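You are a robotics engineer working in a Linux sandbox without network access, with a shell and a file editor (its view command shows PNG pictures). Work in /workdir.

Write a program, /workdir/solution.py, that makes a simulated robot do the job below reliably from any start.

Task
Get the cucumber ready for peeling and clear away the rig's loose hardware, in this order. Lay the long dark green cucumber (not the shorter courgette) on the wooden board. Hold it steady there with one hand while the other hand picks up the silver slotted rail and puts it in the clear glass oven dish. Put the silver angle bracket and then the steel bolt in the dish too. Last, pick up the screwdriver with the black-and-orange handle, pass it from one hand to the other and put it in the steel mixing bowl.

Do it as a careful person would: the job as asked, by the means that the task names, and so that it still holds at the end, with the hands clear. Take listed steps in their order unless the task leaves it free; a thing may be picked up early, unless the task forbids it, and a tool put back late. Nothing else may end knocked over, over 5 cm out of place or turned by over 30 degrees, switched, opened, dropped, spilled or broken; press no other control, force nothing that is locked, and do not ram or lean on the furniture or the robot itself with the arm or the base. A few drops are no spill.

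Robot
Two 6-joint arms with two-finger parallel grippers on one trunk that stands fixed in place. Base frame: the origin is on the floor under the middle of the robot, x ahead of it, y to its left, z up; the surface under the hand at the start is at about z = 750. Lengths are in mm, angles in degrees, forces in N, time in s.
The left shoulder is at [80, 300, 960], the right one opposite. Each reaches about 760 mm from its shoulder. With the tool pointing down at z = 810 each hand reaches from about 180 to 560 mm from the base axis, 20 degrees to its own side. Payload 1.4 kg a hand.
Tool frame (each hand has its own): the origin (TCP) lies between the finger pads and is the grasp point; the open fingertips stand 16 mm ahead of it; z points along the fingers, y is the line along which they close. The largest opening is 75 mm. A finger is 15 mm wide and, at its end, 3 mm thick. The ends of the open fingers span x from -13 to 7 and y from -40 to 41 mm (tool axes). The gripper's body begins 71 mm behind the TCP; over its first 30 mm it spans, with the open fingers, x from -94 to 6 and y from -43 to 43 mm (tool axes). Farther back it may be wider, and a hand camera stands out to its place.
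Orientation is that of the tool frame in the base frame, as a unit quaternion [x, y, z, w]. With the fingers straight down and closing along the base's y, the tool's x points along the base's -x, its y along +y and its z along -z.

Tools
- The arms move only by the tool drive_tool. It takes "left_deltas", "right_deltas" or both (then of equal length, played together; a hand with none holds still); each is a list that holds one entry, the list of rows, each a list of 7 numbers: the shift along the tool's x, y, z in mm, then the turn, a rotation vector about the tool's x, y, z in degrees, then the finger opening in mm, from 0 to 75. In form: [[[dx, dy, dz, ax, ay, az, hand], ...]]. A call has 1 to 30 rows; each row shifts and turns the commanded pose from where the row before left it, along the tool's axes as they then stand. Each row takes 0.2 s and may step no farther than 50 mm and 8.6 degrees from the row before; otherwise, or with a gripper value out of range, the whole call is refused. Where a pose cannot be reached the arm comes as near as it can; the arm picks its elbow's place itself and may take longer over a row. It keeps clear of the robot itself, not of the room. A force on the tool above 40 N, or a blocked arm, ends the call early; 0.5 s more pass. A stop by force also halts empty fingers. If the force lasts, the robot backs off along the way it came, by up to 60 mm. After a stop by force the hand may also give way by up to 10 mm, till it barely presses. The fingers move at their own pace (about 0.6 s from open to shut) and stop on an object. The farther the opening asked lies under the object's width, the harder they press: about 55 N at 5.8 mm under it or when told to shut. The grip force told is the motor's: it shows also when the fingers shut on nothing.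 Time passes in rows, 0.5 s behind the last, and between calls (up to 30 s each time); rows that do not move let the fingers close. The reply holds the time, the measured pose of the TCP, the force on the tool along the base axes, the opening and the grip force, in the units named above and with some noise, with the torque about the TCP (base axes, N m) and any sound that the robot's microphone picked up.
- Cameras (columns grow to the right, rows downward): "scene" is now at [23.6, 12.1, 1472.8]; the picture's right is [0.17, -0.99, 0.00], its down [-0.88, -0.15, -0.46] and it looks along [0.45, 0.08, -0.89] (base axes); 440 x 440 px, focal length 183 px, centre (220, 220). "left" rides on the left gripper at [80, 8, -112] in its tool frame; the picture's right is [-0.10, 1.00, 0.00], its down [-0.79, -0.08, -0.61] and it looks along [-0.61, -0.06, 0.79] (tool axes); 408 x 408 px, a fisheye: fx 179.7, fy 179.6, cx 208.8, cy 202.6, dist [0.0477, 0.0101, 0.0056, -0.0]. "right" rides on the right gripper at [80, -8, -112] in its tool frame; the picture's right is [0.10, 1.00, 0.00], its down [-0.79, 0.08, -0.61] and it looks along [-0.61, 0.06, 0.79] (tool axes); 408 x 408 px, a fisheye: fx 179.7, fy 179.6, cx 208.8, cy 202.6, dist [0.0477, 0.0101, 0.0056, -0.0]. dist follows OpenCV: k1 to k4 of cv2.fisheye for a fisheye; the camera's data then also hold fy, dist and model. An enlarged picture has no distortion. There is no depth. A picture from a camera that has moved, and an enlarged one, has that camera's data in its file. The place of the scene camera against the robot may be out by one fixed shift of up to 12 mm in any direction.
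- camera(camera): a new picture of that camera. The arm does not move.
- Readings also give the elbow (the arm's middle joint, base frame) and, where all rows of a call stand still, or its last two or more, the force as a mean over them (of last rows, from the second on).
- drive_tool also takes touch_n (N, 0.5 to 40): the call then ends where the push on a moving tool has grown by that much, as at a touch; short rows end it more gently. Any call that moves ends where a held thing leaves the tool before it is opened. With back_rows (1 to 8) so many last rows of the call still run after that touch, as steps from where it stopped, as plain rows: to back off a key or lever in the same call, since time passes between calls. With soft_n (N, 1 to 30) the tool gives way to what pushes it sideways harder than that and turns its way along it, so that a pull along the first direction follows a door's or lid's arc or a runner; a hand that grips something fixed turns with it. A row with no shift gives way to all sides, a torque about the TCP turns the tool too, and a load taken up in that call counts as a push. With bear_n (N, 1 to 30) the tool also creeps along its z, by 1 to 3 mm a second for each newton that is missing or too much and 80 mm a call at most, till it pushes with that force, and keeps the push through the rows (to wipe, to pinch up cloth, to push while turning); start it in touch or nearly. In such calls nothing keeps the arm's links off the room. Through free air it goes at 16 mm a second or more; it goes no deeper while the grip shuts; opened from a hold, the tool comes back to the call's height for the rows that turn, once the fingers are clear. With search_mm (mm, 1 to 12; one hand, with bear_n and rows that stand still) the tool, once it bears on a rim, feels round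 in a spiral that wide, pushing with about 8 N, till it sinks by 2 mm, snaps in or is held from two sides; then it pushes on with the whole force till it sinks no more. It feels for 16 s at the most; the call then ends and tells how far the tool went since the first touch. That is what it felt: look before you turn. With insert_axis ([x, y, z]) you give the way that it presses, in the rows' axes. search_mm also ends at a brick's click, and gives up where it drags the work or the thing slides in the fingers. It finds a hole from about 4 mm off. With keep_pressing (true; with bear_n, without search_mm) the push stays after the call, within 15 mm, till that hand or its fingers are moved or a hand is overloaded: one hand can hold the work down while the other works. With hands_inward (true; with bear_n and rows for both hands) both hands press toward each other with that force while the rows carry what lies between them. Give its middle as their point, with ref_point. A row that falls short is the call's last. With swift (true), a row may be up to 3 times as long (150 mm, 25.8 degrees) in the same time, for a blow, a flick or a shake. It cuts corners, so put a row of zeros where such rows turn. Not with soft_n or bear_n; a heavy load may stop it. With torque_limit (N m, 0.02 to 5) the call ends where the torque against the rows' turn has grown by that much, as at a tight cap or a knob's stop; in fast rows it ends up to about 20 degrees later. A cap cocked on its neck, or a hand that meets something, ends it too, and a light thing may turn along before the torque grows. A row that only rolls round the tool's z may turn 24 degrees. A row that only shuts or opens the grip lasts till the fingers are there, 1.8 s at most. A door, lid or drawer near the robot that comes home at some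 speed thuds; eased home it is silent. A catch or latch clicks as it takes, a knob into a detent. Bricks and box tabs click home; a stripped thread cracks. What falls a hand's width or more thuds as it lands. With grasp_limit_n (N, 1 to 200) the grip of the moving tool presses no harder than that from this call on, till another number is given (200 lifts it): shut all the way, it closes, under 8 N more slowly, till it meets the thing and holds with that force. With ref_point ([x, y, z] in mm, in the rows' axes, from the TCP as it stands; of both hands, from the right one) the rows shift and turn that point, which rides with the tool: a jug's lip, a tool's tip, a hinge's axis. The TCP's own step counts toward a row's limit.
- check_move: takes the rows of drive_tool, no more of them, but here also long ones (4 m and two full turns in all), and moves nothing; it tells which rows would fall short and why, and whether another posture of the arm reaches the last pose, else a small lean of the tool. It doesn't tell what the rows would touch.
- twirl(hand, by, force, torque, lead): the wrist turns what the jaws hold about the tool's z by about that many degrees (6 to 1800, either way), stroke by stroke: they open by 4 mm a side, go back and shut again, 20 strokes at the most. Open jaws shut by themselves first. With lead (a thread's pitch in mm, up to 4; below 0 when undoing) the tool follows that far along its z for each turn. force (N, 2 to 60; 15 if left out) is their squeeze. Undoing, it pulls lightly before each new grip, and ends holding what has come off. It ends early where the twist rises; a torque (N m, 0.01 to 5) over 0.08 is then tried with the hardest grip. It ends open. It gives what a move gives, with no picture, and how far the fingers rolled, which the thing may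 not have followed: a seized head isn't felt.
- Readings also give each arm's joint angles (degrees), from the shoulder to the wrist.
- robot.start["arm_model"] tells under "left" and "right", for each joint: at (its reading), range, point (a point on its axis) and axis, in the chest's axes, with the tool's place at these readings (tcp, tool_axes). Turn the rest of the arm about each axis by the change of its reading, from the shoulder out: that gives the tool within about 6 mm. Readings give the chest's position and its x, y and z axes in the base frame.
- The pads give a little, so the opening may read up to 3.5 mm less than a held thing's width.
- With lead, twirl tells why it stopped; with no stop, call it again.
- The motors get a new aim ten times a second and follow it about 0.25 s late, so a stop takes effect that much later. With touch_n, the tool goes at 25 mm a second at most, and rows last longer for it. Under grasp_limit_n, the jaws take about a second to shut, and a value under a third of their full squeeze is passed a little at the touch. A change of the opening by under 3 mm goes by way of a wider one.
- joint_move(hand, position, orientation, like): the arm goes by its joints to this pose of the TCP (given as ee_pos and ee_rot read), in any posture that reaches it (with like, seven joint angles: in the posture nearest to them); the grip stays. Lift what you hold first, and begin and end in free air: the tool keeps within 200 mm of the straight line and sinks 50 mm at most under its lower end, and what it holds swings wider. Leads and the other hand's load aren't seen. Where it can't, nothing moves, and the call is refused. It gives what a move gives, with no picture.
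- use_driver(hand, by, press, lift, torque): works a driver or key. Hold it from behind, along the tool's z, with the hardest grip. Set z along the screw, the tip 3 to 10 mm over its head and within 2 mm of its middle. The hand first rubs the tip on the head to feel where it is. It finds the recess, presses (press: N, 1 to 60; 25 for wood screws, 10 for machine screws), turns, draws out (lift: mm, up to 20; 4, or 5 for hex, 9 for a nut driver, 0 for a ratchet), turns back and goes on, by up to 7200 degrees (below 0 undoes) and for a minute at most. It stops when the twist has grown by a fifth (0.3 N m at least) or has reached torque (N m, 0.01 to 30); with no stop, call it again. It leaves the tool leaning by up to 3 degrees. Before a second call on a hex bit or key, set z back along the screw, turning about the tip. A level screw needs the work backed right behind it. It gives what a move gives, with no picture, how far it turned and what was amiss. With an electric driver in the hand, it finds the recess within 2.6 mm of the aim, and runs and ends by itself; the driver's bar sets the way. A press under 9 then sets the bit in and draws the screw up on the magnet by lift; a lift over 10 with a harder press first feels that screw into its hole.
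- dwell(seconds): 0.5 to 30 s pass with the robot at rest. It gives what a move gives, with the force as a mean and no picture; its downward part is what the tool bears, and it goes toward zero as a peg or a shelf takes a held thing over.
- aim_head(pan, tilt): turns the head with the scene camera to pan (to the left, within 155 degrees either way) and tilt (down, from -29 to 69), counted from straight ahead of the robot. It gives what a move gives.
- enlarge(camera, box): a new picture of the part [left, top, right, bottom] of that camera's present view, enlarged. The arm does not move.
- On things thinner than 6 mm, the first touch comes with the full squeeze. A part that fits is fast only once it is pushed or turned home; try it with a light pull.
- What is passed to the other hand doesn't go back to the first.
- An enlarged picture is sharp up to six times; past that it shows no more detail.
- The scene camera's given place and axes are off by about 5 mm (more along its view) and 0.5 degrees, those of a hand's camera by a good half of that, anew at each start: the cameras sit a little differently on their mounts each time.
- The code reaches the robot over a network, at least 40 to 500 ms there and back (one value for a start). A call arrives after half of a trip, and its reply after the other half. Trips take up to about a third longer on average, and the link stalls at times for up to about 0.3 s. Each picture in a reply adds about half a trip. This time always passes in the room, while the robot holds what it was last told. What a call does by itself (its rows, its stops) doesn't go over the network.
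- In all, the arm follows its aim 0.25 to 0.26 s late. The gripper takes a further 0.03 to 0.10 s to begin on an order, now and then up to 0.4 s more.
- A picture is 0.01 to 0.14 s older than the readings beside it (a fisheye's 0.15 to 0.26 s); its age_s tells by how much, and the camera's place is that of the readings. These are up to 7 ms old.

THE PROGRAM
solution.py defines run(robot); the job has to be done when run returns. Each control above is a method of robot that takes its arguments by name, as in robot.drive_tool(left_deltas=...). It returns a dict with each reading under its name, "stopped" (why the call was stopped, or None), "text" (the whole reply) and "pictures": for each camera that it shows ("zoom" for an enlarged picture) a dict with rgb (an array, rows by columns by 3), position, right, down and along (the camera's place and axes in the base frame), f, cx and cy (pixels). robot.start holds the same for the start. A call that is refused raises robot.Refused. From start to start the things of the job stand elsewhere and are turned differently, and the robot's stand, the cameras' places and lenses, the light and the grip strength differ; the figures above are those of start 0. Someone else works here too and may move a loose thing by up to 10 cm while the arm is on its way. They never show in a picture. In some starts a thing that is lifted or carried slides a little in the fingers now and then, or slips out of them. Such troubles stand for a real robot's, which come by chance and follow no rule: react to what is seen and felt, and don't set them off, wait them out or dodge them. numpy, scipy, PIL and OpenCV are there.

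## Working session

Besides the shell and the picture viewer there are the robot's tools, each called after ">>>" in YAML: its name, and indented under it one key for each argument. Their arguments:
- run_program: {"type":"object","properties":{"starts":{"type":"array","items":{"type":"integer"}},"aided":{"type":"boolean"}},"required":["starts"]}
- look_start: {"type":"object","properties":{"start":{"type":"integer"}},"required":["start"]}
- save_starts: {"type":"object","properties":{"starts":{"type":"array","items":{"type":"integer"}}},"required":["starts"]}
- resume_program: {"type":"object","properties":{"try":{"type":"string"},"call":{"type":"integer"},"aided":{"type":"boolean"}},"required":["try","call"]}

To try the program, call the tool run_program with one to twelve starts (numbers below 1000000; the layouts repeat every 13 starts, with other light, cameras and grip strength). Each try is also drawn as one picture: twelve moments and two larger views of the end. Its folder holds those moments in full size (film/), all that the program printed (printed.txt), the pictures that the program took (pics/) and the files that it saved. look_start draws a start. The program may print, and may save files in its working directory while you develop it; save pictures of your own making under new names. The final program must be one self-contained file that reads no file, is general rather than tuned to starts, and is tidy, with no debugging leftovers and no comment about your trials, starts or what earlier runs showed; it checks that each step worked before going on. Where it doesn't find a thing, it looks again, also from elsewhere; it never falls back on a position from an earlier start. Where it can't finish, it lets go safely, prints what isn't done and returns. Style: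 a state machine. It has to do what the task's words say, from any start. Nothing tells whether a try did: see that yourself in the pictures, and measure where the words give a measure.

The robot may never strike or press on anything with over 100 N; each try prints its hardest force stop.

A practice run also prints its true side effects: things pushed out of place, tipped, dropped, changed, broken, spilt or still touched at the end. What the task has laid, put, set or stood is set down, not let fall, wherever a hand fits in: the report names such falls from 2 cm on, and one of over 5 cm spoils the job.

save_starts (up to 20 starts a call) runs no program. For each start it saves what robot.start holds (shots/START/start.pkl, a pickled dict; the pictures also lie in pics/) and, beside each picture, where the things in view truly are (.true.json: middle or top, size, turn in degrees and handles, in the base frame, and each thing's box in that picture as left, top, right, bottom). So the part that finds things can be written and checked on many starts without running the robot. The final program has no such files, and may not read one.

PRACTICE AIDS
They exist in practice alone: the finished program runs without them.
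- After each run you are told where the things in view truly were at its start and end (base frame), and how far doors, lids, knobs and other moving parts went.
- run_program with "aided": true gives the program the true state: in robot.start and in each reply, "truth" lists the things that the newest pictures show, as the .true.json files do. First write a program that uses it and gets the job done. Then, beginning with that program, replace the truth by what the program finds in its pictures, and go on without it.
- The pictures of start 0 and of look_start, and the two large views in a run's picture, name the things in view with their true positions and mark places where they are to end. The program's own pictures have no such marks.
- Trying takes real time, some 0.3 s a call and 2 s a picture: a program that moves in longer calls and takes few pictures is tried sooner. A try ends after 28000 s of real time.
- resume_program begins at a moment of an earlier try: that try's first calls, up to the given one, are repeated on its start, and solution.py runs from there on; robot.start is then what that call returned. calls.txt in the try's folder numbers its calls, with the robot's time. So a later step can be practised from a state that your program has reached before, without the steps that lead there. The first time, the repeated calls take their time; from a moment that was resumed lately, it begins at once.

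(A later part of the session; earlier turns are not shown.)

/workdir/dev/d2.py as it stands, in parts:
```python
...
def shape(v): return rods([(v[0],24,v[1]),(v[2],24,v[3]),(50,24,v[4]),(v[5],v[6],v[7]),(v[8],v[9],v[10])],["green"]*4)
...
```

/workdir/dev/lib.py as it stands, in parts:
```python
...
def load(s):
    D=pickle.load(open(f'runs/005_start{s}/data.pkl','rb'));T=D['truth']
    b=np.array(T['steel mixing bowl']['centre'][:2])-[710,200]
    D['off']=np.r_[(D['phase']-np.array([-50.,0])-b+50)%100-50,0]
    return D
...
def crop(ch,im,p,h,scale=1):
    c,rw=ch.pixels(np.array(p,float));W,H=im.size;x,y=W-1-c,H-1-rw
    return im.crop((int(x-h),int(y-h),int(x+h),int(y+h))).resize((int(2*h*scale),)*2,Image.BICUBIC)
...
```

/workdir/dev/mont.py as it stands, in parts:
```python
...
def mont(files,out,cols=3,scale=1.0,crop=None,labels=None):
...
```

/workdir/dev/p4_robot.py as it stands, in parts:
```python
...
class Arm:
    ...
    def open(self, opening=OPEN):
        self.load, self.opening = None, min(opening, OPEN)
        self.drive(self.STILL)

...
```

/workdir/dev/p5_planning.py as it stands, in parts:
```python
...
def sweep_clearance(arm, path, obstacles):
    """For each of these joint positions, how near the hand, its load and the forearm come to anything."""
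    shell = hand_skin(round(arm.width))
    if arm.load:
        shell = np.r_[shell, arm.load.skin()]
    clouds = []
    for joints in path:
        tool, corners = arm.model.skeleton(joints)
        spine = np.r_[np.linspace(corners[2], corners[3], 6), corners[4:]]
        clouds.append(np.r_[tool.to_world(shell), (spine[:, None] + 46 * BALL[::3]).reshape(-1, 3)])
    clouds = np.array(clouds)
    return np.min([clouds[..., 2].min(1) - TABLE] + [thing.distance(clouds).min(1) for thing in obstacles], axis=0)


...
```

View /workdir/runs/022_start87/film.png

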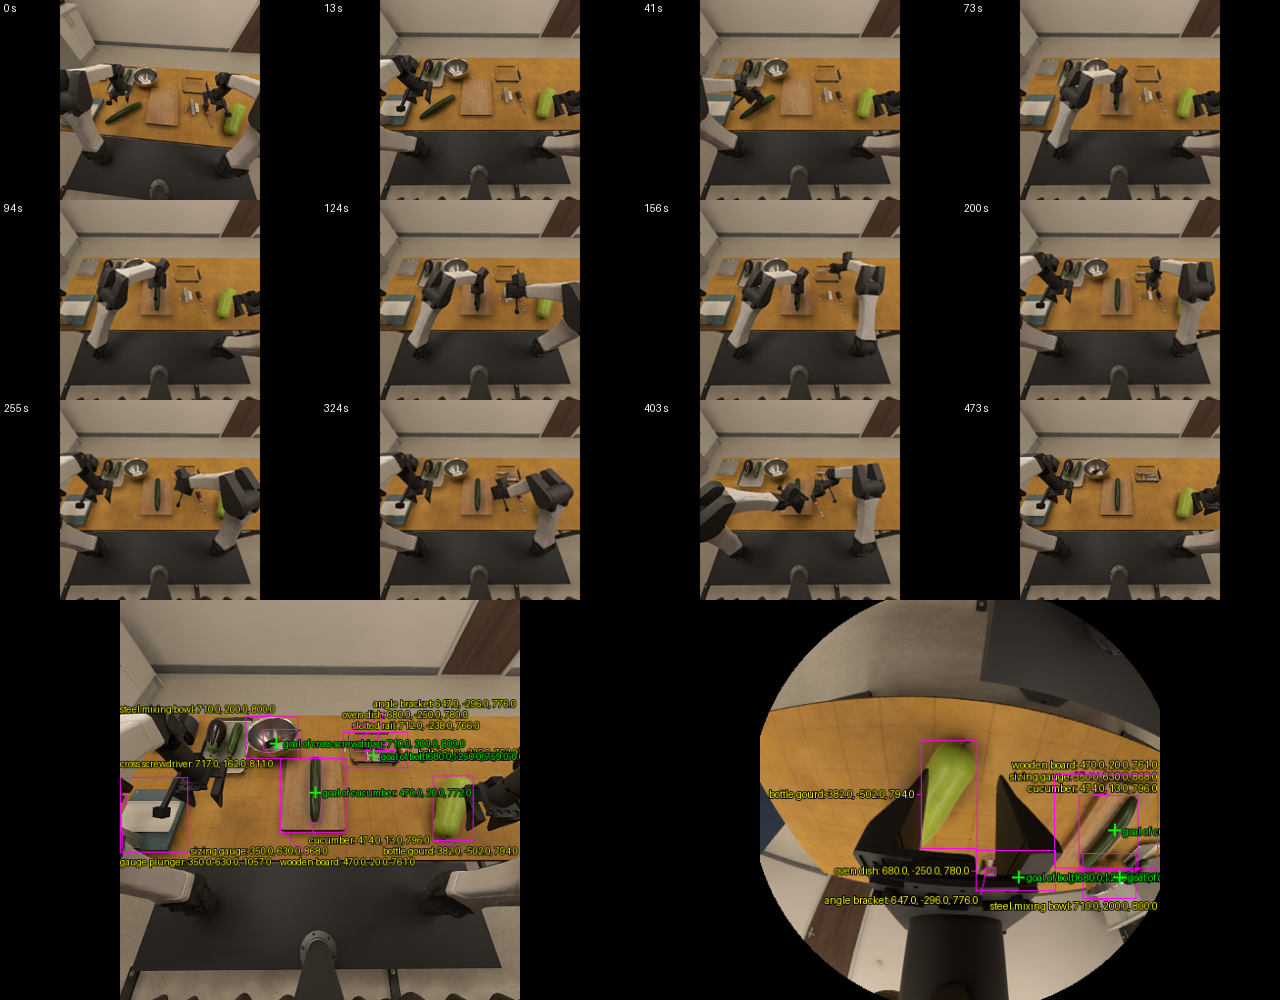

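```bash
cd /workdir && sed -n '/^class Job/,$p' solution.py
```

```text
class Job:
    """The state machine. Each state's method does its step, checks it, and returns the next state."""

    def __init__(self, robot):
        self.head, self.room = Head(robot), Room()
        self.arms = {name: Arm(robot, name) for name in ("left", "right")}
        self.left, self.right = self.arms.values()
        self.steadying = False      # whether the left hand is holding the cucumber down
        self.looked_at = None       # the shape that a hand has just seen from above
        self.fell_in_dish = False   # whether the thing in hand was lost over the dish
        self.relapses = 0           # how often the cucumber was found off the board again
        self.stops = []             # where, and how much too early, the thing in hand has met something
        self.meetings = []          # the poses in which the right hand has tried to pass the screwdriver
        self.begin(ERRANDS)

    def begin(self, errands):
        """Take up the first of the errands that are left. Returns the state to go on with."""
        self.errands = errands
        if not errands:
            return State.REVIEW
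        self.errand, self.setbacks, self.fell_in_dish = errands[0], 0, False
        self.arm = self.arms[self.errand.hand]
        return State.FIND

    def lay_cucumber_again(self):
        self.relapses += 1
        state = self.begin(ERRANDS[:1] + self.errands)
        return state if self.relapses <= 2 else State.FINISH

    def tick_off(self):
        if self.errand.shape is RAIL:
            self.let_go_of_cucumber()
        return self.begin(self.errands[1:])

    def run(self):
        steps = {State.SURVEY: self.survey, State.FIND: self.find, State.HOLD: self.hold, State.PICK: self.pick,
                 State.HAND_OVER: self.hand_over, State.PLACE: self.place, State.CHECK: self.check,
                 State.REVIEW: self.review, State.RECOVER: self.recover, State.FINISH: self.finish}
        state = State.SURVEY
        while state is not State.DONE:
            try:
                state = steps[state]()
            except Trouble as trouble:
                print(f"Setback: {trouble}.")
                self.setbacks += 1
                state = State.RECOVER if self.setbacks <= SETBACKS else State.FINISH

    # ---- looking

    def other(self, arm):
        return self.right if arm is self.left else self.left

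    def robot_parts(self, *arms):
        return [part for arm in arms for part in arm.body() + ([arm.held()] if arm.load else [])]

    def scene_map(self, centre=None, half=(420, 680)):
        """A map from the scene camera, around a place or of the whole table."""
        views = self.head.overview() if centre is None else [self.head.zoom(centre, half)]
        return Map(views, Room.MIDDLE if centre is None else centre, np.add(half, 0 if centre is None else 80),
                   1.0, self.robot_parts(self.left, self.right))

    def hand_map(self, arm, centre=None, half=380):
        """A map from a hand's camera: a close one around a place, or a wide one of what lies below."""
        if not arm.mount_known and arm.opening == OPEN:
            arm.find_fingertips()
        views = [arm.look(self.head.phase)]
        if centre is not None:
            views.append(arm.zoom(centre))
        return Map(views, arm.pose.p if centre is None else centre, half, 1.0, self.robot_parts(self.other(arm)))

    def scan(self, charts, only_missing=False):
        """Note every thing that shows in the maps, other than those in a hand or put away."""
        skipped = [errand.shape for errand in ERRANDS[1:] if errand not in self.errands] + [CUCUMBER] * self.steadying
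        skipped += [arm.load.shape for arm in self.arms.values() if arm.load]
        for shape in SEARCH:
            if shape not in skipped and not (only_missing and shape in self.room.things):
                # The hardware is of use only within reach of the hand that is to take it.
                arm = self.arm if shape is self.errand.shape else self.right
                small = shape in GRIPS and shape is not CUCUMBER
                self.room.notice(shape, charts, *((arm.model.points[1], 720) if small else (Room.MIDDLE, 800)))

    def lookouts(self, arm):
        """Poses from which a hand's camera sees the table, and behind the near wall of the dish."""
        poses = LOOKOUTS[arm.name]
        if arm is self.right and DISH in self.room.things:
            middle = self.room.site(DISH).p
            poses = poses + [pointing(middle + [-50, 70 * side, 140], 60 * side, 25) for side in (1, -1)]
        return poses

    def search(self, shapes):
        """Look all over the table, then from elsewhere, until these shapes are known."""
        arms = (self.arm, self.other(self.arm))
        for arm in arms:
            self.withdraw(arm)
        self.scan([self.scene_map()])
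        for arm in (arm for arm in arms if not arm.load and not self.is_steadying(arm)):
            for lookout in self.lookouts(arm):
                if all(shape in self.room.things for shape in shapes):
                    break
                with contextlib.suppress(Trouble):
                    arm.open()
                    self.travel(arm, lookout)
                    self.scan([self.hand_map(arm), self.scene_map()], only_missing=True)
            if arm is not self.arm:
                self.travel(arm, PARKED[arm.name])
        return all(shape in self.room.things for shape in shapes)

    def inspect(self, arm, shape):
        """Look at a thing, and at what lies close by, with a hand's camera. Returns whether it was seen."""
        centre = self.room.things[shape].pose.p
        charts = [self.hand_map(arm, centre, shape.reach + 160)]
        seen = self.room.notice(shape, charts, centre, 135)
        for other, thing in list(self.room.things.items()):
            if other in GRIPS and other is not shape and thing.distance(centre[None], 200)[0] < shape.reach + 30:
                self.room.notice(other, charts, thing.pose.p, 12, forget=False)
        return seen

    def lies_where_put(self, arm, shape):
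        """Whether a thing that has just been let go shows there, to the hand or else to the head."""
        place = self.room.things[shape].pose.p
        if self.room.notice(shape, [self.hand_map(arm, place, shape.reach + 130)], place, 70, forget=False, sight=0.15):
            return True
        self.withdraw(arm)
        return self.room.notice(shape, [self.scene_map(place, 190)], place, 70, forget=False, sight=0.15)

    def still_there(self, arm, thing):
        """Whether what a hand's camera sees of a thing's place agrees with its lying there."""
        chart = self.hand_map(arm, thing.pose.p, thing.shape.reach + 90)
        matcher = Matcher(chart, thing.shape, self.room.obstacles(thing.shape), shaded=True)
        in_sight, match = judge([matcher], thing.pose)
        return in_sight < 0.2 or match > 0.7 * SEARCH[thing.shape].match

    def find_slide(self, arm):
        """Correct the pose of what a hand holds by how far it has slid and swung between the fingers."""
        tool, load = arm.pose, arm.load
        chart = Map([self.head.zoom(tool.p)], tool.p, 300, 1.0, self.left.body() + self.right.body())
        matchers = [Matcher(chart, load.shape)]

        def slid(values):
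            return Pose([values[0], 0, values[1]], turn([0, 1, 0], values[2])) @ load.pose

        def fit(values):
            return matchers[0].score(tool @ slid(values)) - 0.3 * values @ values

        starts = [np.array([x, 0.0, swing]) for x in (0, -15, 15) for swing in (0, -12, 12)]
        _, values = max((climb(fit, start, np.diag([4.0, 4.0, 4.0])) for start in starts), key=lambda end: end[0])
        if judge(matchers, tool @ slid(values))[1] > SEARCH[load.shape].match:
            load.pose = slid(values)

    def screwdriver_in_bowl(self):
        """Whether the orange of its handle shows within the bowl's rim."""
        self.withdraw(self.left)
        if BOWL not in self.room.things:
            return False
        bowl = self.room.things[BOWL].pose
        chart = self.scene_map(bowl.p, 190)
        inside = np.zeros(chart.seen.shape, np.uint8)
        cv2.fillConvexPoly(inside, chart.pixels(bowl.to_world(BOWL.blocks[0].face)).astype(np.int32), 1)
        return bool(chart.blobs("orange", chart.seen & (inside > 0), 90, 4000))

    # ---- moving

    def surroundings(self, arm, but=None):
        return self.room.obstacles(but) + self.robot_parts(self.other(arm))

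    def travel(self, arm, goal):
        if gap_between(arm.pose, goal) > 8:
            for leg in route(arm, goal, self.surroundings(arm)):
                arm.move(leg)

    def seize(self, arm, shape, choose):
        """Close the fingers on a thing, following it if it is moved. choose picks one of the grasps."""
        grip, tried = GRIPS[shape], None
        for _ in range(6):
            thing = self.room.things[shape]
            options = grasps(arm, thing, self.surroundings(arm, shape))
            # A grasp that the hand is already over is worth a little more.
            options = [(cost - 4 * (gap_between(arm.pose, (thing.pose @ tool).raised(HOVER)) < 35), tool, opening)
                       for cost, tool, opening in options]
            if not options:
                raise Trouble(f"the {arm.name} hand cannot get at the {shape.name}")
            tool, opening = choose(sorted(options, key=lambda option: option[0]))
            goal = thing.pose @ tool
            if gap_between(arm.pose, goal.raised(HOVER)) < 35 and self.looked_at == shape:
                arm.open(opening)
                # The close look is in doubt once it has missed a thing that had stayed where it was.
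                stayed = tried is not None and np.linalg.norm(tried.p - thing.pose.p) < 6
                if self.descend(arm, thing, goal) and (stayed or self.still_there(arm, thing)):
                    break
                tried = thing.pose
                arm.glide(arm.pose.raised(goal.p[2] + HOVER - arm.pose.p[2]))
            self.travel(arm, goal.raised(HOVER))
            arm.open()
            if not self.inspect(arm, shape):
                raise Trouble(f"the {shape.name} is not where it was")
            self.looked_at = shape
        else:
            raise Trouble(f"the fingers do not get around the {shape.name}")
        self.looked_at = None
        if not arm.shut(grip):
            raise Trouble(f"the fingers closed to {arm.width:.0f} mm, not on the {shape.name}")
        miss = goal.to_local(arm.pose.p) * [1, 0, 1]
        return Thing(shape, (tool @ Pose(miss)).inverse())

    def descend(self, arm, thing, goal):
        """Bring the open fingers down around a thing. Returns whether they have got deep enough."""
        above = goal.raised(thing.shape.high[2] - GRIPS[thing.shape].tips + 8)
        arm.settle(goal.raised(HOVER), 4, 1)
        if arm.feel_way(above) > 4:
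            return False
        arm.settle(above)
        left = arm.feel_way(goal)
        if left > 9:
            return False
        # What stops the fingertips so close to the goal is the table: they only need to ease off it.
        arm.settle(goal.raised(left + 2) if left else goal, tries=2)
        return True

    def set_down(self, arm, goal, lay):
        """From above the goal, lower what the hand holds, let go and draw the hand up again."""
        shape = arm.load.shape
        arm.settle(goal.raised(lay.rise), 3, 2)
        left = arm.feel_way(goal.raised(12))
        # If the hand stops early at the same height in two places, the thing has swung down and is on the floor.
        if left > 10 and not any(abs(left - early) < 8 for _, early in self.stops):
            self.stops.append((arm.held().pose.p, left))
            arm.glide(arm.pose.raised(30))
            raise Trouble(f"something is in the way of the {shape.name}")
        if not left:
            arm.settle(goal.raised(12), 2.5, 3)
            arm.glide(goal.raised(-lay.press), 5)
        pose = arm.held().pose
        arm.open(arm.width + LET_GO)
        self.room.things[shape] = Thing(shape, upright(*pose.p[:2], self.room.ground(pose.p), bearing(pose.R[:, 0])))
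        arm.glide(arm.pose.raised(15), 6)
        arm.glide(arm.pose.raised(max(goal.p[2] + lay.rise - arm.pose.p[2], 0)))
        arm.open()

    def put_aside(self, arm):
        """Set down what a hand holds on a free part of the table, or else on whatever lies below it."""
        with contextlib.suppress(Trouble):
            site = upright(380, 250 * arm.side, TABLE, 0)
            _, goal = placement(arm, arm.load.shape, arm.load.pose.inverse(), ANYWHERE, site,
                                Relief(site.p, self.surroundings(arm)))
            if goal is not None:
                self.travel(arm, goal.raised(ANYWHERE.rise))
                self.set_down(arm, goal, ANYWHERE)
        with contextlib.suppress(Trouble):
            if arm.load:
                arm.feel_way(arm.pose.raised(TABLE - arm.held().skin()[:, 2].min()))
        if arm.load:
            arm.open(arm.width + LET_GO)

    def is_steadying(self, arm):
        return arm is self.left and self.steadying

    def withdraw(self, arm):
        """Take a hand out of the way, with its load, unless it is holding the cucumber down."""
        if not self.is_steadying(arm):
            if arm.opening == 0 and not arm.load:
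                arm.open(arm.width + LET_GO)
            self.travel(arm, PARKED[arm.name])

    def let_go_of_cucumber(self):
        if self.steadying:
            self.steadying = False
            self.left.open()
            self.left.glide(self.left.pose.raised(HOVER))
            self.travel(self.left, PARKED["left"])

    # ---- the states

    def survey(self):
        for arm in self.arms.values():
            arm.find_fingertips()
            for stop in (PARKED[arm.name].shifted([60, -70 * arm.side, 0]), PARKED[arm.name]):
                arm.move(np.linspace(arm.joints, arm.model.solve(stop)[0], 12)[1:])
                arm.find_fingertips()
        charts = [self.scene_map(), self.hand_map(self.left)]
        self.scan(charts[:1])
        self.scan(charts[1:], only_missing=True)
        self.room.things.pop(CUCUMBER, None)
        self.room.notice(CUCUMBER, charts, Room.MIDDLE, 800)
        return State.FIND

    def find(self):
        shape, host = self.errand.shape, self.errand.host
        if shape is SCREWDRIVER and self.arm is self.left and self.screwdriver_in_bowl():
            return self.tick_off()
        wanted = [shape, host] + [CUCUMBER] * (shape is RAIL)
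        if not all(thing in self.room.things for thing in wanted) and not self.search(wanted):
            if self.fell_in_dish and host in self.room.things:
                print(f"The {shape.name} fell over the dish and shows nowhere else; the glass may hide it.")
                return self.tick_off()
            self.setbacks += SETBACKS // 2
            raise Trouble("cannot see the " + " or the ".join(s.name for s in wanted if s not in self.room.things))
        # What has fallen into its place is taken up and set down properly, if the hand can get at it.
        if self.setbacks > 1 and self.room.lies_at(shape, host):
            return self.tick_off()
        return State.HOLD if shape is RAIL and not self.steadying else State.PICK

    def hold(self):
        self.seize(self.left, CUCUMBER, lambda options: options[0][1:])
        self.steadying = True
        if not self.room.lies_at(CUCUMBER, BOARD):
            self.let_go_of_cucumber()
            return self.lay_cucumber_again()
        self.left.glide(self.left.pose.raised(-5), 5)
        return State.PICK

    def takeover_costs(self):
        """What it costs the left hand to bring the screwdriver to the bowl, for each way to take it over."""
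        site = self.room.site(BOWL)
        relief = Relief(site.p, self.room.obstacles(SCREWDRIVER))
        return [placement(self.left, SCREWDRIVER, SHAFT @ tool, LAYS[SCREWDRIVER], site, relief)[0]
                + 20 * (tool.p[0] > 0) for tool in TAKEOVERS]

    def pick(self):
        arm, (shape, host, _, _) = self.arm, self.errand
        site = self.room.site(host)
        relief = Relief(site.p, self.surroundings(arm, shape))
        takeovers = self.takeover_costs() if self.onward() is State.HAND_OVER else None
        known = {}

        def cost_after(tool, limit):
            key = tool.p.round().tobytes() + tool.R.round(2).tobytes()
            if key not in known and takeovers:
                known[key] = meeting(arm, tool, self.left, takeovers, self.room.obstacles(shape))[0]
            elif key not in known:
                known[key] = placement(arm, shape, tool, LAYS[shape], site, relief, limit)[0]
            return known[key]

        def choose(options):
            """The grasp that costs least together with what comes after it."""
            best = (np.inf, None, None)
            if takeovers:       # leave the collar free for the other hand, if the handle can be had
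                options = [option for option in options if option[1].p[0] < -50] or options
            for cost, tool, opening in options[:14]:
                best = min(best, (cost + cost_after(tool, best[0] - cost + 5), tool, opening),
                           key=lambda option: option[0])
            if best[1] is None:
                raise Trouble(f"the {arm.name} hand cannot bring the {shape.name} to the {host.name}")
            return best[1:]

        if not arm.calibrated:
            self.travel(arm, LOOKOUTS[arm.name][0])
            self.scan([self.hand_map(arm)], only_missing=True)
        arm.load = self.seize(arm, shape, choose)
        self.fell_in_dish, self.stops = False, []
        del self.room.things[shape]
        return self.onward()

    def onward(self):
        return State.HAND_OVER if self.errand.shape is SCREWDRIVER and self.arm is self.right else State.PLACE

    def hand_over(self):
        giver, taker, grip = self.right, self.left, GRIPS[SCREWDRIVER]
        taker.open(60)
        self.travel(taker, PARKED["left"])
        _, pose, take, tool = meeting(giver, giver.load.pose.inverse(), taker, self.takeover_costs(),
                                      self.room.obstacles(), self.meetings[-3:])
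        if pose is None:
            self.meetings.clear()
            raise Trouble("no place where both hands can meet")
        self.meetings.append(pose)
        self.travel(giver, pose)
        giver.look(self.head.phase)
        self.find_slide(giver)
        self.travel(taker, (giver.held().pose @ take).backed(70))
        taker.look(self.head.phase)
        giver.shut(grip)
        giver.check_load()
        self.find_slide(giver)
        goal = giver.held().pose @ take
        taker.settle(goal.backed(45), 2.5, 3)
        if taker.feel_way(goal) < 6:
            taker.settle(goal, 2.5, 2)
            taker.shut(grip)
        if not grip.least < taker.width < grip.most:
            taker.open(60)
            taker.glide(taker.pose.backed(70))
            raise Trouble("the left hand did not get hold of the screwdriver")
        giver.open(giver.width + 26)
        taker.load, self.arm = Thing(SCREWDRIVER, tool.inverse()), taker
        giver.glide(giver.pose.backed(50))
        taker.shut(grip)
        taker.check_load()
        self.travel(giver, PARKED["right"])
        return State.PLACE

    def place(self):
        arm, (shape, host, _, _) = self.arm, self.errand
        lay = LAYS[shape]
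        if host is DISH:        # after an early stop, leave room for a thing that has slid in the fingers
            lay = lay._replace(gap=lay.gap + 3 * min(len(self.stops), 3))
        for least_shift in (12, 30, 45, 60):
            if host not in self.room.things and not self.search([host]):
                raise Trouble(f"cannot see the {host.name}")
            site = self.room.site(host)
            _, goal = placement(arm, shape, arm.load.pose.inverse(), lay, site, Relief(site.p, self.surroundings(arm)),
                                shunned=[place for place, _ in self.stops])
            if goal is None:
                raise Trouble(f"the {arm.name} hand cannot bring the {shape.name} to the {host.name}")
            self.travel(arm, goal.raised(lay.rise))
            arm.look(self.head.phase)
            self.room.notice(host, [self.scene_map(site.p, 270)], site.p, 130, least_shift)
            if host in self.room.things and gap_between(site, self.room.site(host)) < 1:
                self.set_down(arm, goal, lay)
                return State.CHECK
            self.search([host])     # it seems to have been moved, but the arm hides much of it
        raise Trouble(f"the {host.name} does not stay in its place")

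    def check(self):
        arm, (shape, host, _, _) = self.arm, self.errand
        if shape is SCREWDRIVER:
            if not self.screwdriver_in_bowl():
                raise Trouble("the screwdriver does not show in the bowl")
            return self.tick_off()
        if not self.lies_where_put(arm, shape):
            as_put = self.room.things.pop(shape)
            if not self.search([shape]) and host is DISH:
                print(f"The {shape.name} was let go in the dish and shows nowhere else; the glass may hide it.")
                self.room.things[shape] = as_put
        if not self.room.lies_at(shape, host):
            raise Trouble(f"the {shape.name} is not where it should lie")
        return self.tick_off()

    def review(self):
        self.room.things.pop(CUCUMBER, None)
        self.search([CUCUMBER, BOARD])
        return State.FINISH if self.room.lies_at(CUCUMBER, BOARD) else self.lay_cucumber_again()

    def recover(self):
        arm, self.looked_at = self.arm, None
        if not arm.load and arm.opening == 0 and not self.is_steadying(arm):
            # The fingers are shut on nothing: what they have lost may lie right below them.
            self.fell_in_dish |= self.errand.host is DISH is self.room.host_at(arm.pose.p)
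            arm.open(arm.width + LET_GO)
            if arm.pose.p[2] < TABLE + 110:
                arm.glide(arm.pose.raised(TABLE + 120 - arm.pose.p[2]))
        for each in (self.other(arm), arm):
            self.withdraw(each)
        if arm.load:
            return self.onward()
        self.room.things.pop(self.errand.shape, None)
        return State.FIND

    def finish(self):
        for arm in self.arms.values():
            with contextlib.suppress(Trouble):
                if arm.load:
                    self.put_aside(arm)
        with contextlib.suppress(Trouble):
            self.let_go_of_cucumber()
        for arm in self.arms.values():
            with contextlib.suppress(Trouble):
                self.withdraw(arm)
        for errand in self.errands:
            print(f"Not done: {errand.text}.")
        if not self.errands:
            print("The job is done.")
        return State.DONE


def run(robot):
    Job(robot).run()
```

```bash
cd /workdir && cat dev/P.py; cat dev/mont.py; sed -n 175,250p runs/022_start87/calls.txt | cut -c1-170
```

```text
# P.py run call [call...] -> list of pics for those calls (via order of picture calls)
import glob,re,sys
def pic(run,call):
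    calls=[l.split() for l in open(f'runs/{run}/calls.txt') if l[0].isdigit()]
    fs=sorted(glob.glob(f'runs/{run}/pics/*.png'),key=lambda f:int(f.split('/')[-1].split('_')[0]))
    pc=[int(c[0]) for c in calls if c[3] in('camera','enlarge')]
    fs=fs[len(fs)-len(pc):]
    return fs[pc.index(call)]
if __name__=='__main__':
    sys.path.insert(0,'dev');from mont import mont
    f=[pic(a.split(':')[0],int(a.split(':')[1])) for a in sys.argv[1:]];print(f);mont(f,'view/a.png',min(len(f),3),1.0 if len(f)<4 else .8,labels=sys.argv[1:])
import sys
from PIL import Image, ImageDraw
def mont(files,out,cols=3,scale=1.0,crop=None,labels=None):
    ims=[Image.open(f).convert('RGB') if isinstance(f,str) else f for f in files]
    if crop: ims=[i.crop(crop) for i in ims]
    ims=[i.resize((int(i.width*scale),int(i.height*scale)),Image.LANCZOS) for i in ims]
    w=max(i.width for i in ims);h=max(i.height for i in ims)
    rows=(len(ims)+cols-1)//cols
    M=Image.new('RGB',(w*cols,h*rows))
    for k,i in enumerate(ims):
        M.paste(i,((k%cols)*w,(k//cols)*h))
        lab=labels[k] if labels else (files[k][-30:] if isinstance(files[k],str) else str(k))
        ImageDraw.Draw(M).text(((k%cols)*w+3,(k//cols)*h+3),lab,fill=(255,255,0))
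    M.save(out)
if __name__=='__main__':
    mont(sys.argv[4:],sys.argv[1],int(sys.argv[2]),float(sys.argv[3]))
175 277.6 s drive_tool
176 280.5 s drive_tool
177 281.9 s drive_tool
178 283.5 s drive_tool
179 285.0 s drive_tool
180 289.8 s drive_tool
181 290.1 s camera
182 290.5 s enlarge
183 290.9 s enlarge
184 291.3 s enlarge
185 291.7 s enlarge
186 292.1 s enlarge
187 292.6 s enlarge
188 307.3 s drive_tool
189 309.1 s drive_tool
190 309.5 s camera
191 310.1 s enlarge
192 312.0 s drive_tool
193 313.4 s drive_tool
194 315.0 s drive_tool
195 316.3 s drive_tool
196 317.7 s drive_tool
197 319.1 s drive_tool
198 320.5 s drive_tool
199 321.8 s drive_tool
200 323.3 s drive_tool
201 323.6 s camera
202 324.2 s enlarge
203 325.9 s drive_tool
204 328.3 s drive_tool
205 331.6 s drive_tool
206 331.9 s camera
207 332.5 s enlarge
208 334.3 s drive_tool
209 335.9 s drive_tool
210 337.3 s drive_tool
211 338.7 s drive_tool
212 340.3 s drive_tool
213 341.7 s drive_tool
214 343.3 s drive_tool
215 345.6 s drive_tool
216 347.2 s drive_tool
217 349.1 s drive_tool
218 351.5 s drive_tool
219 353.3 s drive_tool
220 353.7 s camera
221 354.2 s enlarge
222 362.5 s drive_tool
223 363.7 s drive_tool
224 365.1 s drive_tool
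225 365.4 s camera
226 365.9 s enlarge
227 368.2 s drive_tool
228 369.6 s drive_tool
229 371.2 s drive_tool
230 372.6 s drive_tool
231 374.2 s drive_tool
232 375.6 s drive_tool
233 377.1 s drive_tool
234 378.6 s drive_tool
235 379.9 s drive_tool
236 381.1 s drive_tool
237 382.3 s drive_tool
238 382.7 s camera
239 383.2 s enlarge
240 385.1 s drive_tool
241 387.3 s drive_tool
242 390.1 s drive_tool
243 394.1 s drive_tool
244 394.4 s camera
245 394.9 s enlarge
246 402.6 s drive_tool
247 405.6 s drive_tool
248 405.8 s camera
249 407.4 s drive_tool
250 407.7 s enlarge
```

```bash
cd /workdir && cat > dev/endview.py <<'E'
# endview.py RUN : crop of the dish from the last pictures of every try of a run
import sys, glob, json, os, re
import numpy as np, cv2
run=sys.argv[1]
dish=dict((int(a),(float(b),float(c))) for a,b,c in (s.split(':') for s in sys.argv[2:]))
tiles=[]
for st,(x,y) in dish.items():
    d=f'runs/{run}_start{st}/pics'
    best=None
    for j in sorted(glob.glob(d+'/*_zoom.json'))[-6:]:
        c=json.load(open(j)); im=cv2.imread(j[:-5]+'.png')
        R=np.array([c['right'],c['down'],c['along']]); p=np.array(c['position'])
        xs,ys=np.meshgrid(np.arange(x+130,x-130,-0.7),np.arange(y+170,y-170,-0.7),indexing='ij')
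        P=np.stack([xs,ys,np.full_like(xs,765)],-1)
        l=(P-p)@R.T
        u=(c['cx']+c['f']*l[...,0]/l[...,2]).astype(np.float32); v=(c['cy']+c['f']*l[...,1]/l[...,2]).astype(np.float32)
        ok=(u>0)&(v>0)&(u<im.shape[1]-1)&(v<im.shape[0]-1)
        t=cv2.remap(im,u,v,cv2.INTER_CUBIC)
        if best is None: best=t*0
        best[ok]=t[ok]
    cv2.putText(best,str(st),(5,22),0,0.8,(255,255,255),2)
    tiles.append(best)
h=min(t.shape[0] for t in tiles); w=min(t.shape[1] for t in tiles)
tiles=[t[:h,:w] for t in tiles]
while len(tiles)%3: tiles.append(tiles[0]*0)
cv2.imwrite('view/end.png',np.vstack([np.hstack(tiles[i:i+3]) for i in range(0,len(tiles),3)]))
E
python dev/endview.py 022 77:630:-250 78:680:-266 79:630:-250 80:679:-318 81:706:-195 82:680:-300 83:664:-361 84:637:-224 85:653:-283 86:642:-325 87:680:-250 88:658:-120
```

```text
(no output)
```

View /workdir/view/end.png

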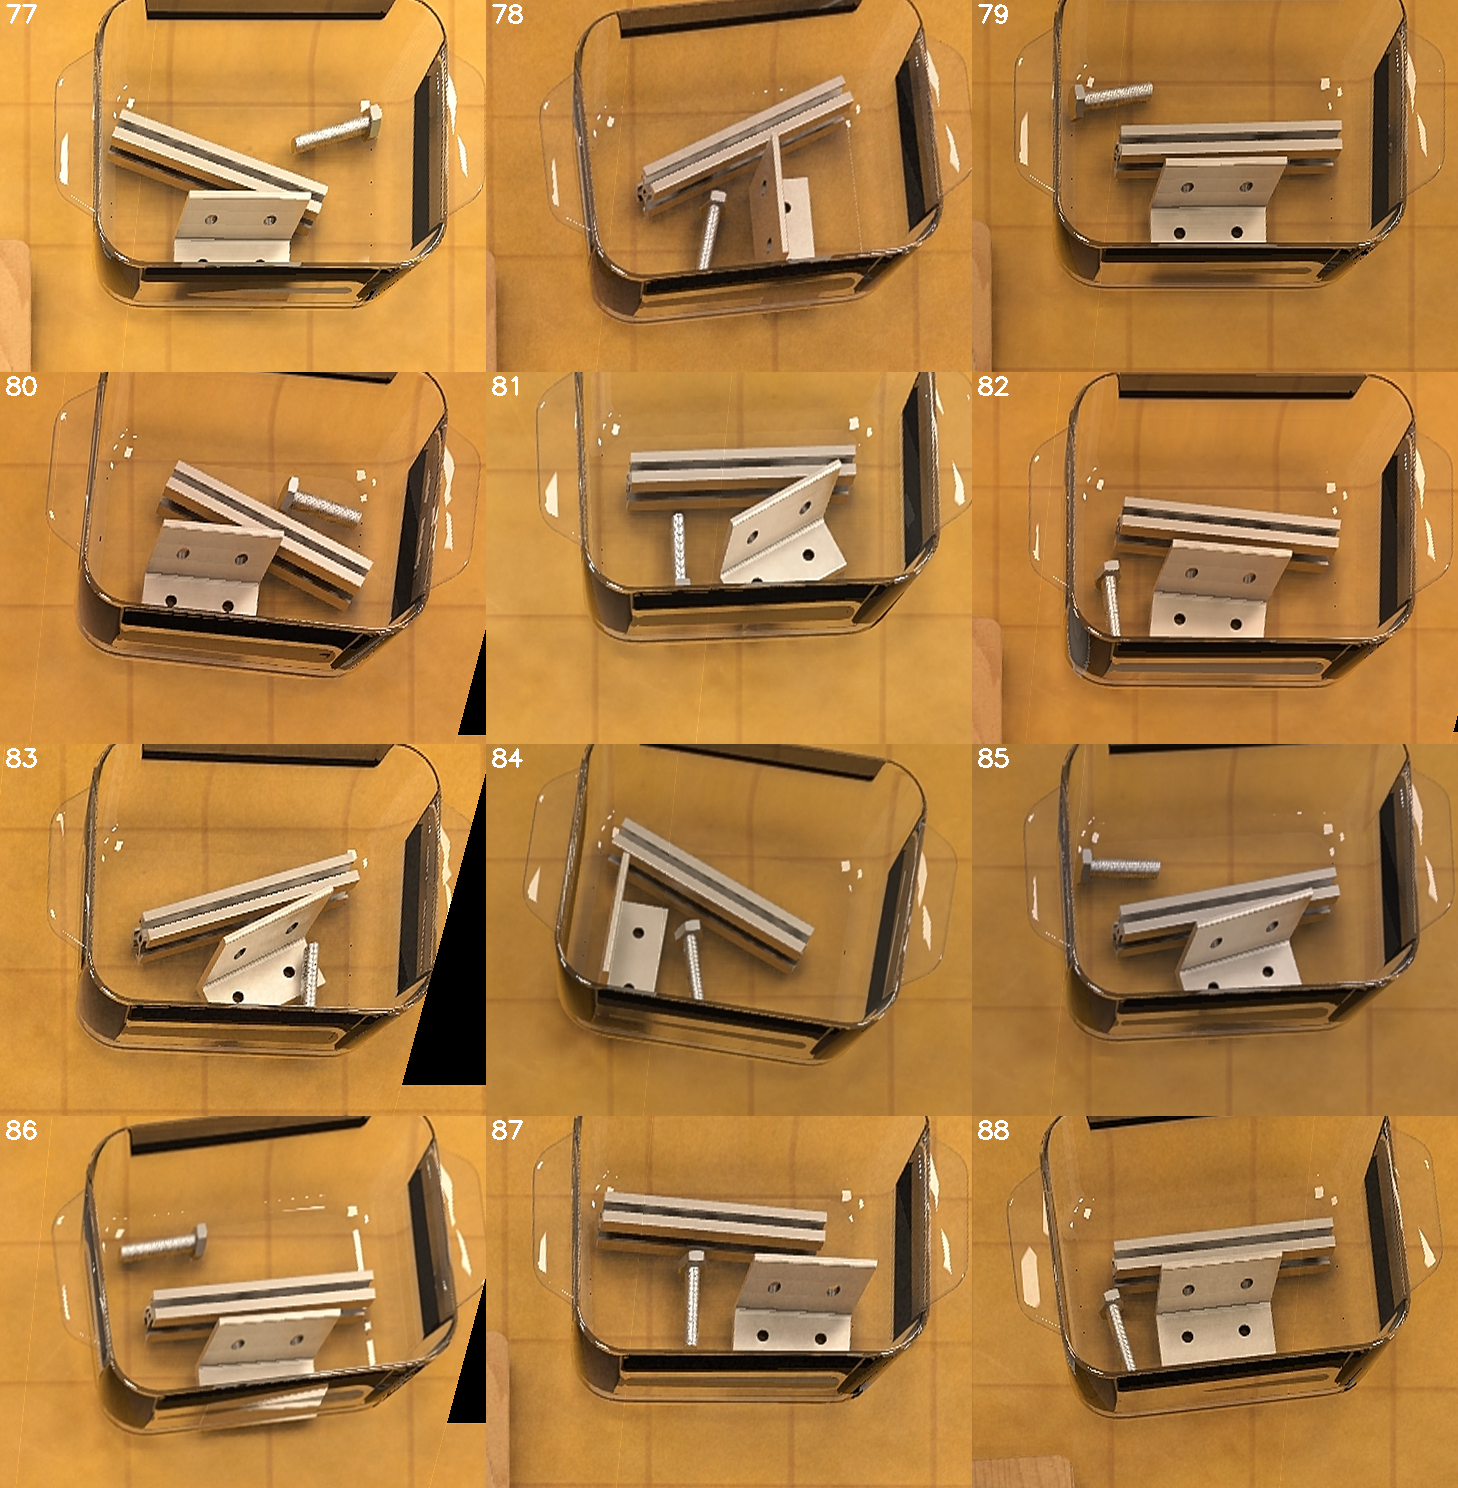

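```bash
cd /workdir && python - <<'E'
import glob,sys
sys.path.insert(0,'dev')
from mont import mont
from PIL import Image
fs=[];lab=[]
for st in range(77,89):
    f=sorted(glob.glob(f'runs/022_start{st}/film/*.png'))
    for k in (5,6,10,11):
        im=Image.open(f[k]).convert('RGB'); w,h=im.size
        fs.append(im.crop((0,int(h*.2),w,int(h*.75))).resize((380,209))); lab.append(f"{st} {f[k].split('_')[-1][:-4]}")
mont(fs[:24],'view/a1.png',4,1.0,labels=lab[:24]); mont(fs[24:],'view/a2.png',4,1.0,labels=lab[24:])
E
sed -n 160,182p runs/022_start87/calls.txt | grep -v drive; python dev/P.py 022_start87:183 022_start87:184 022_start87:191
```

```text
160 256.8 s camera
161 257.4 s enlarge
173 275.2 s camera
174 275.8 s enlarge
181 290.1 s camera
182 290.5 s enlarge
['runs/022_start87/pics/216_zoom.png', 'runs/022_start87/pics/217_zoom.png', 'runs/022_start87/pics/225_zoom.png']
```

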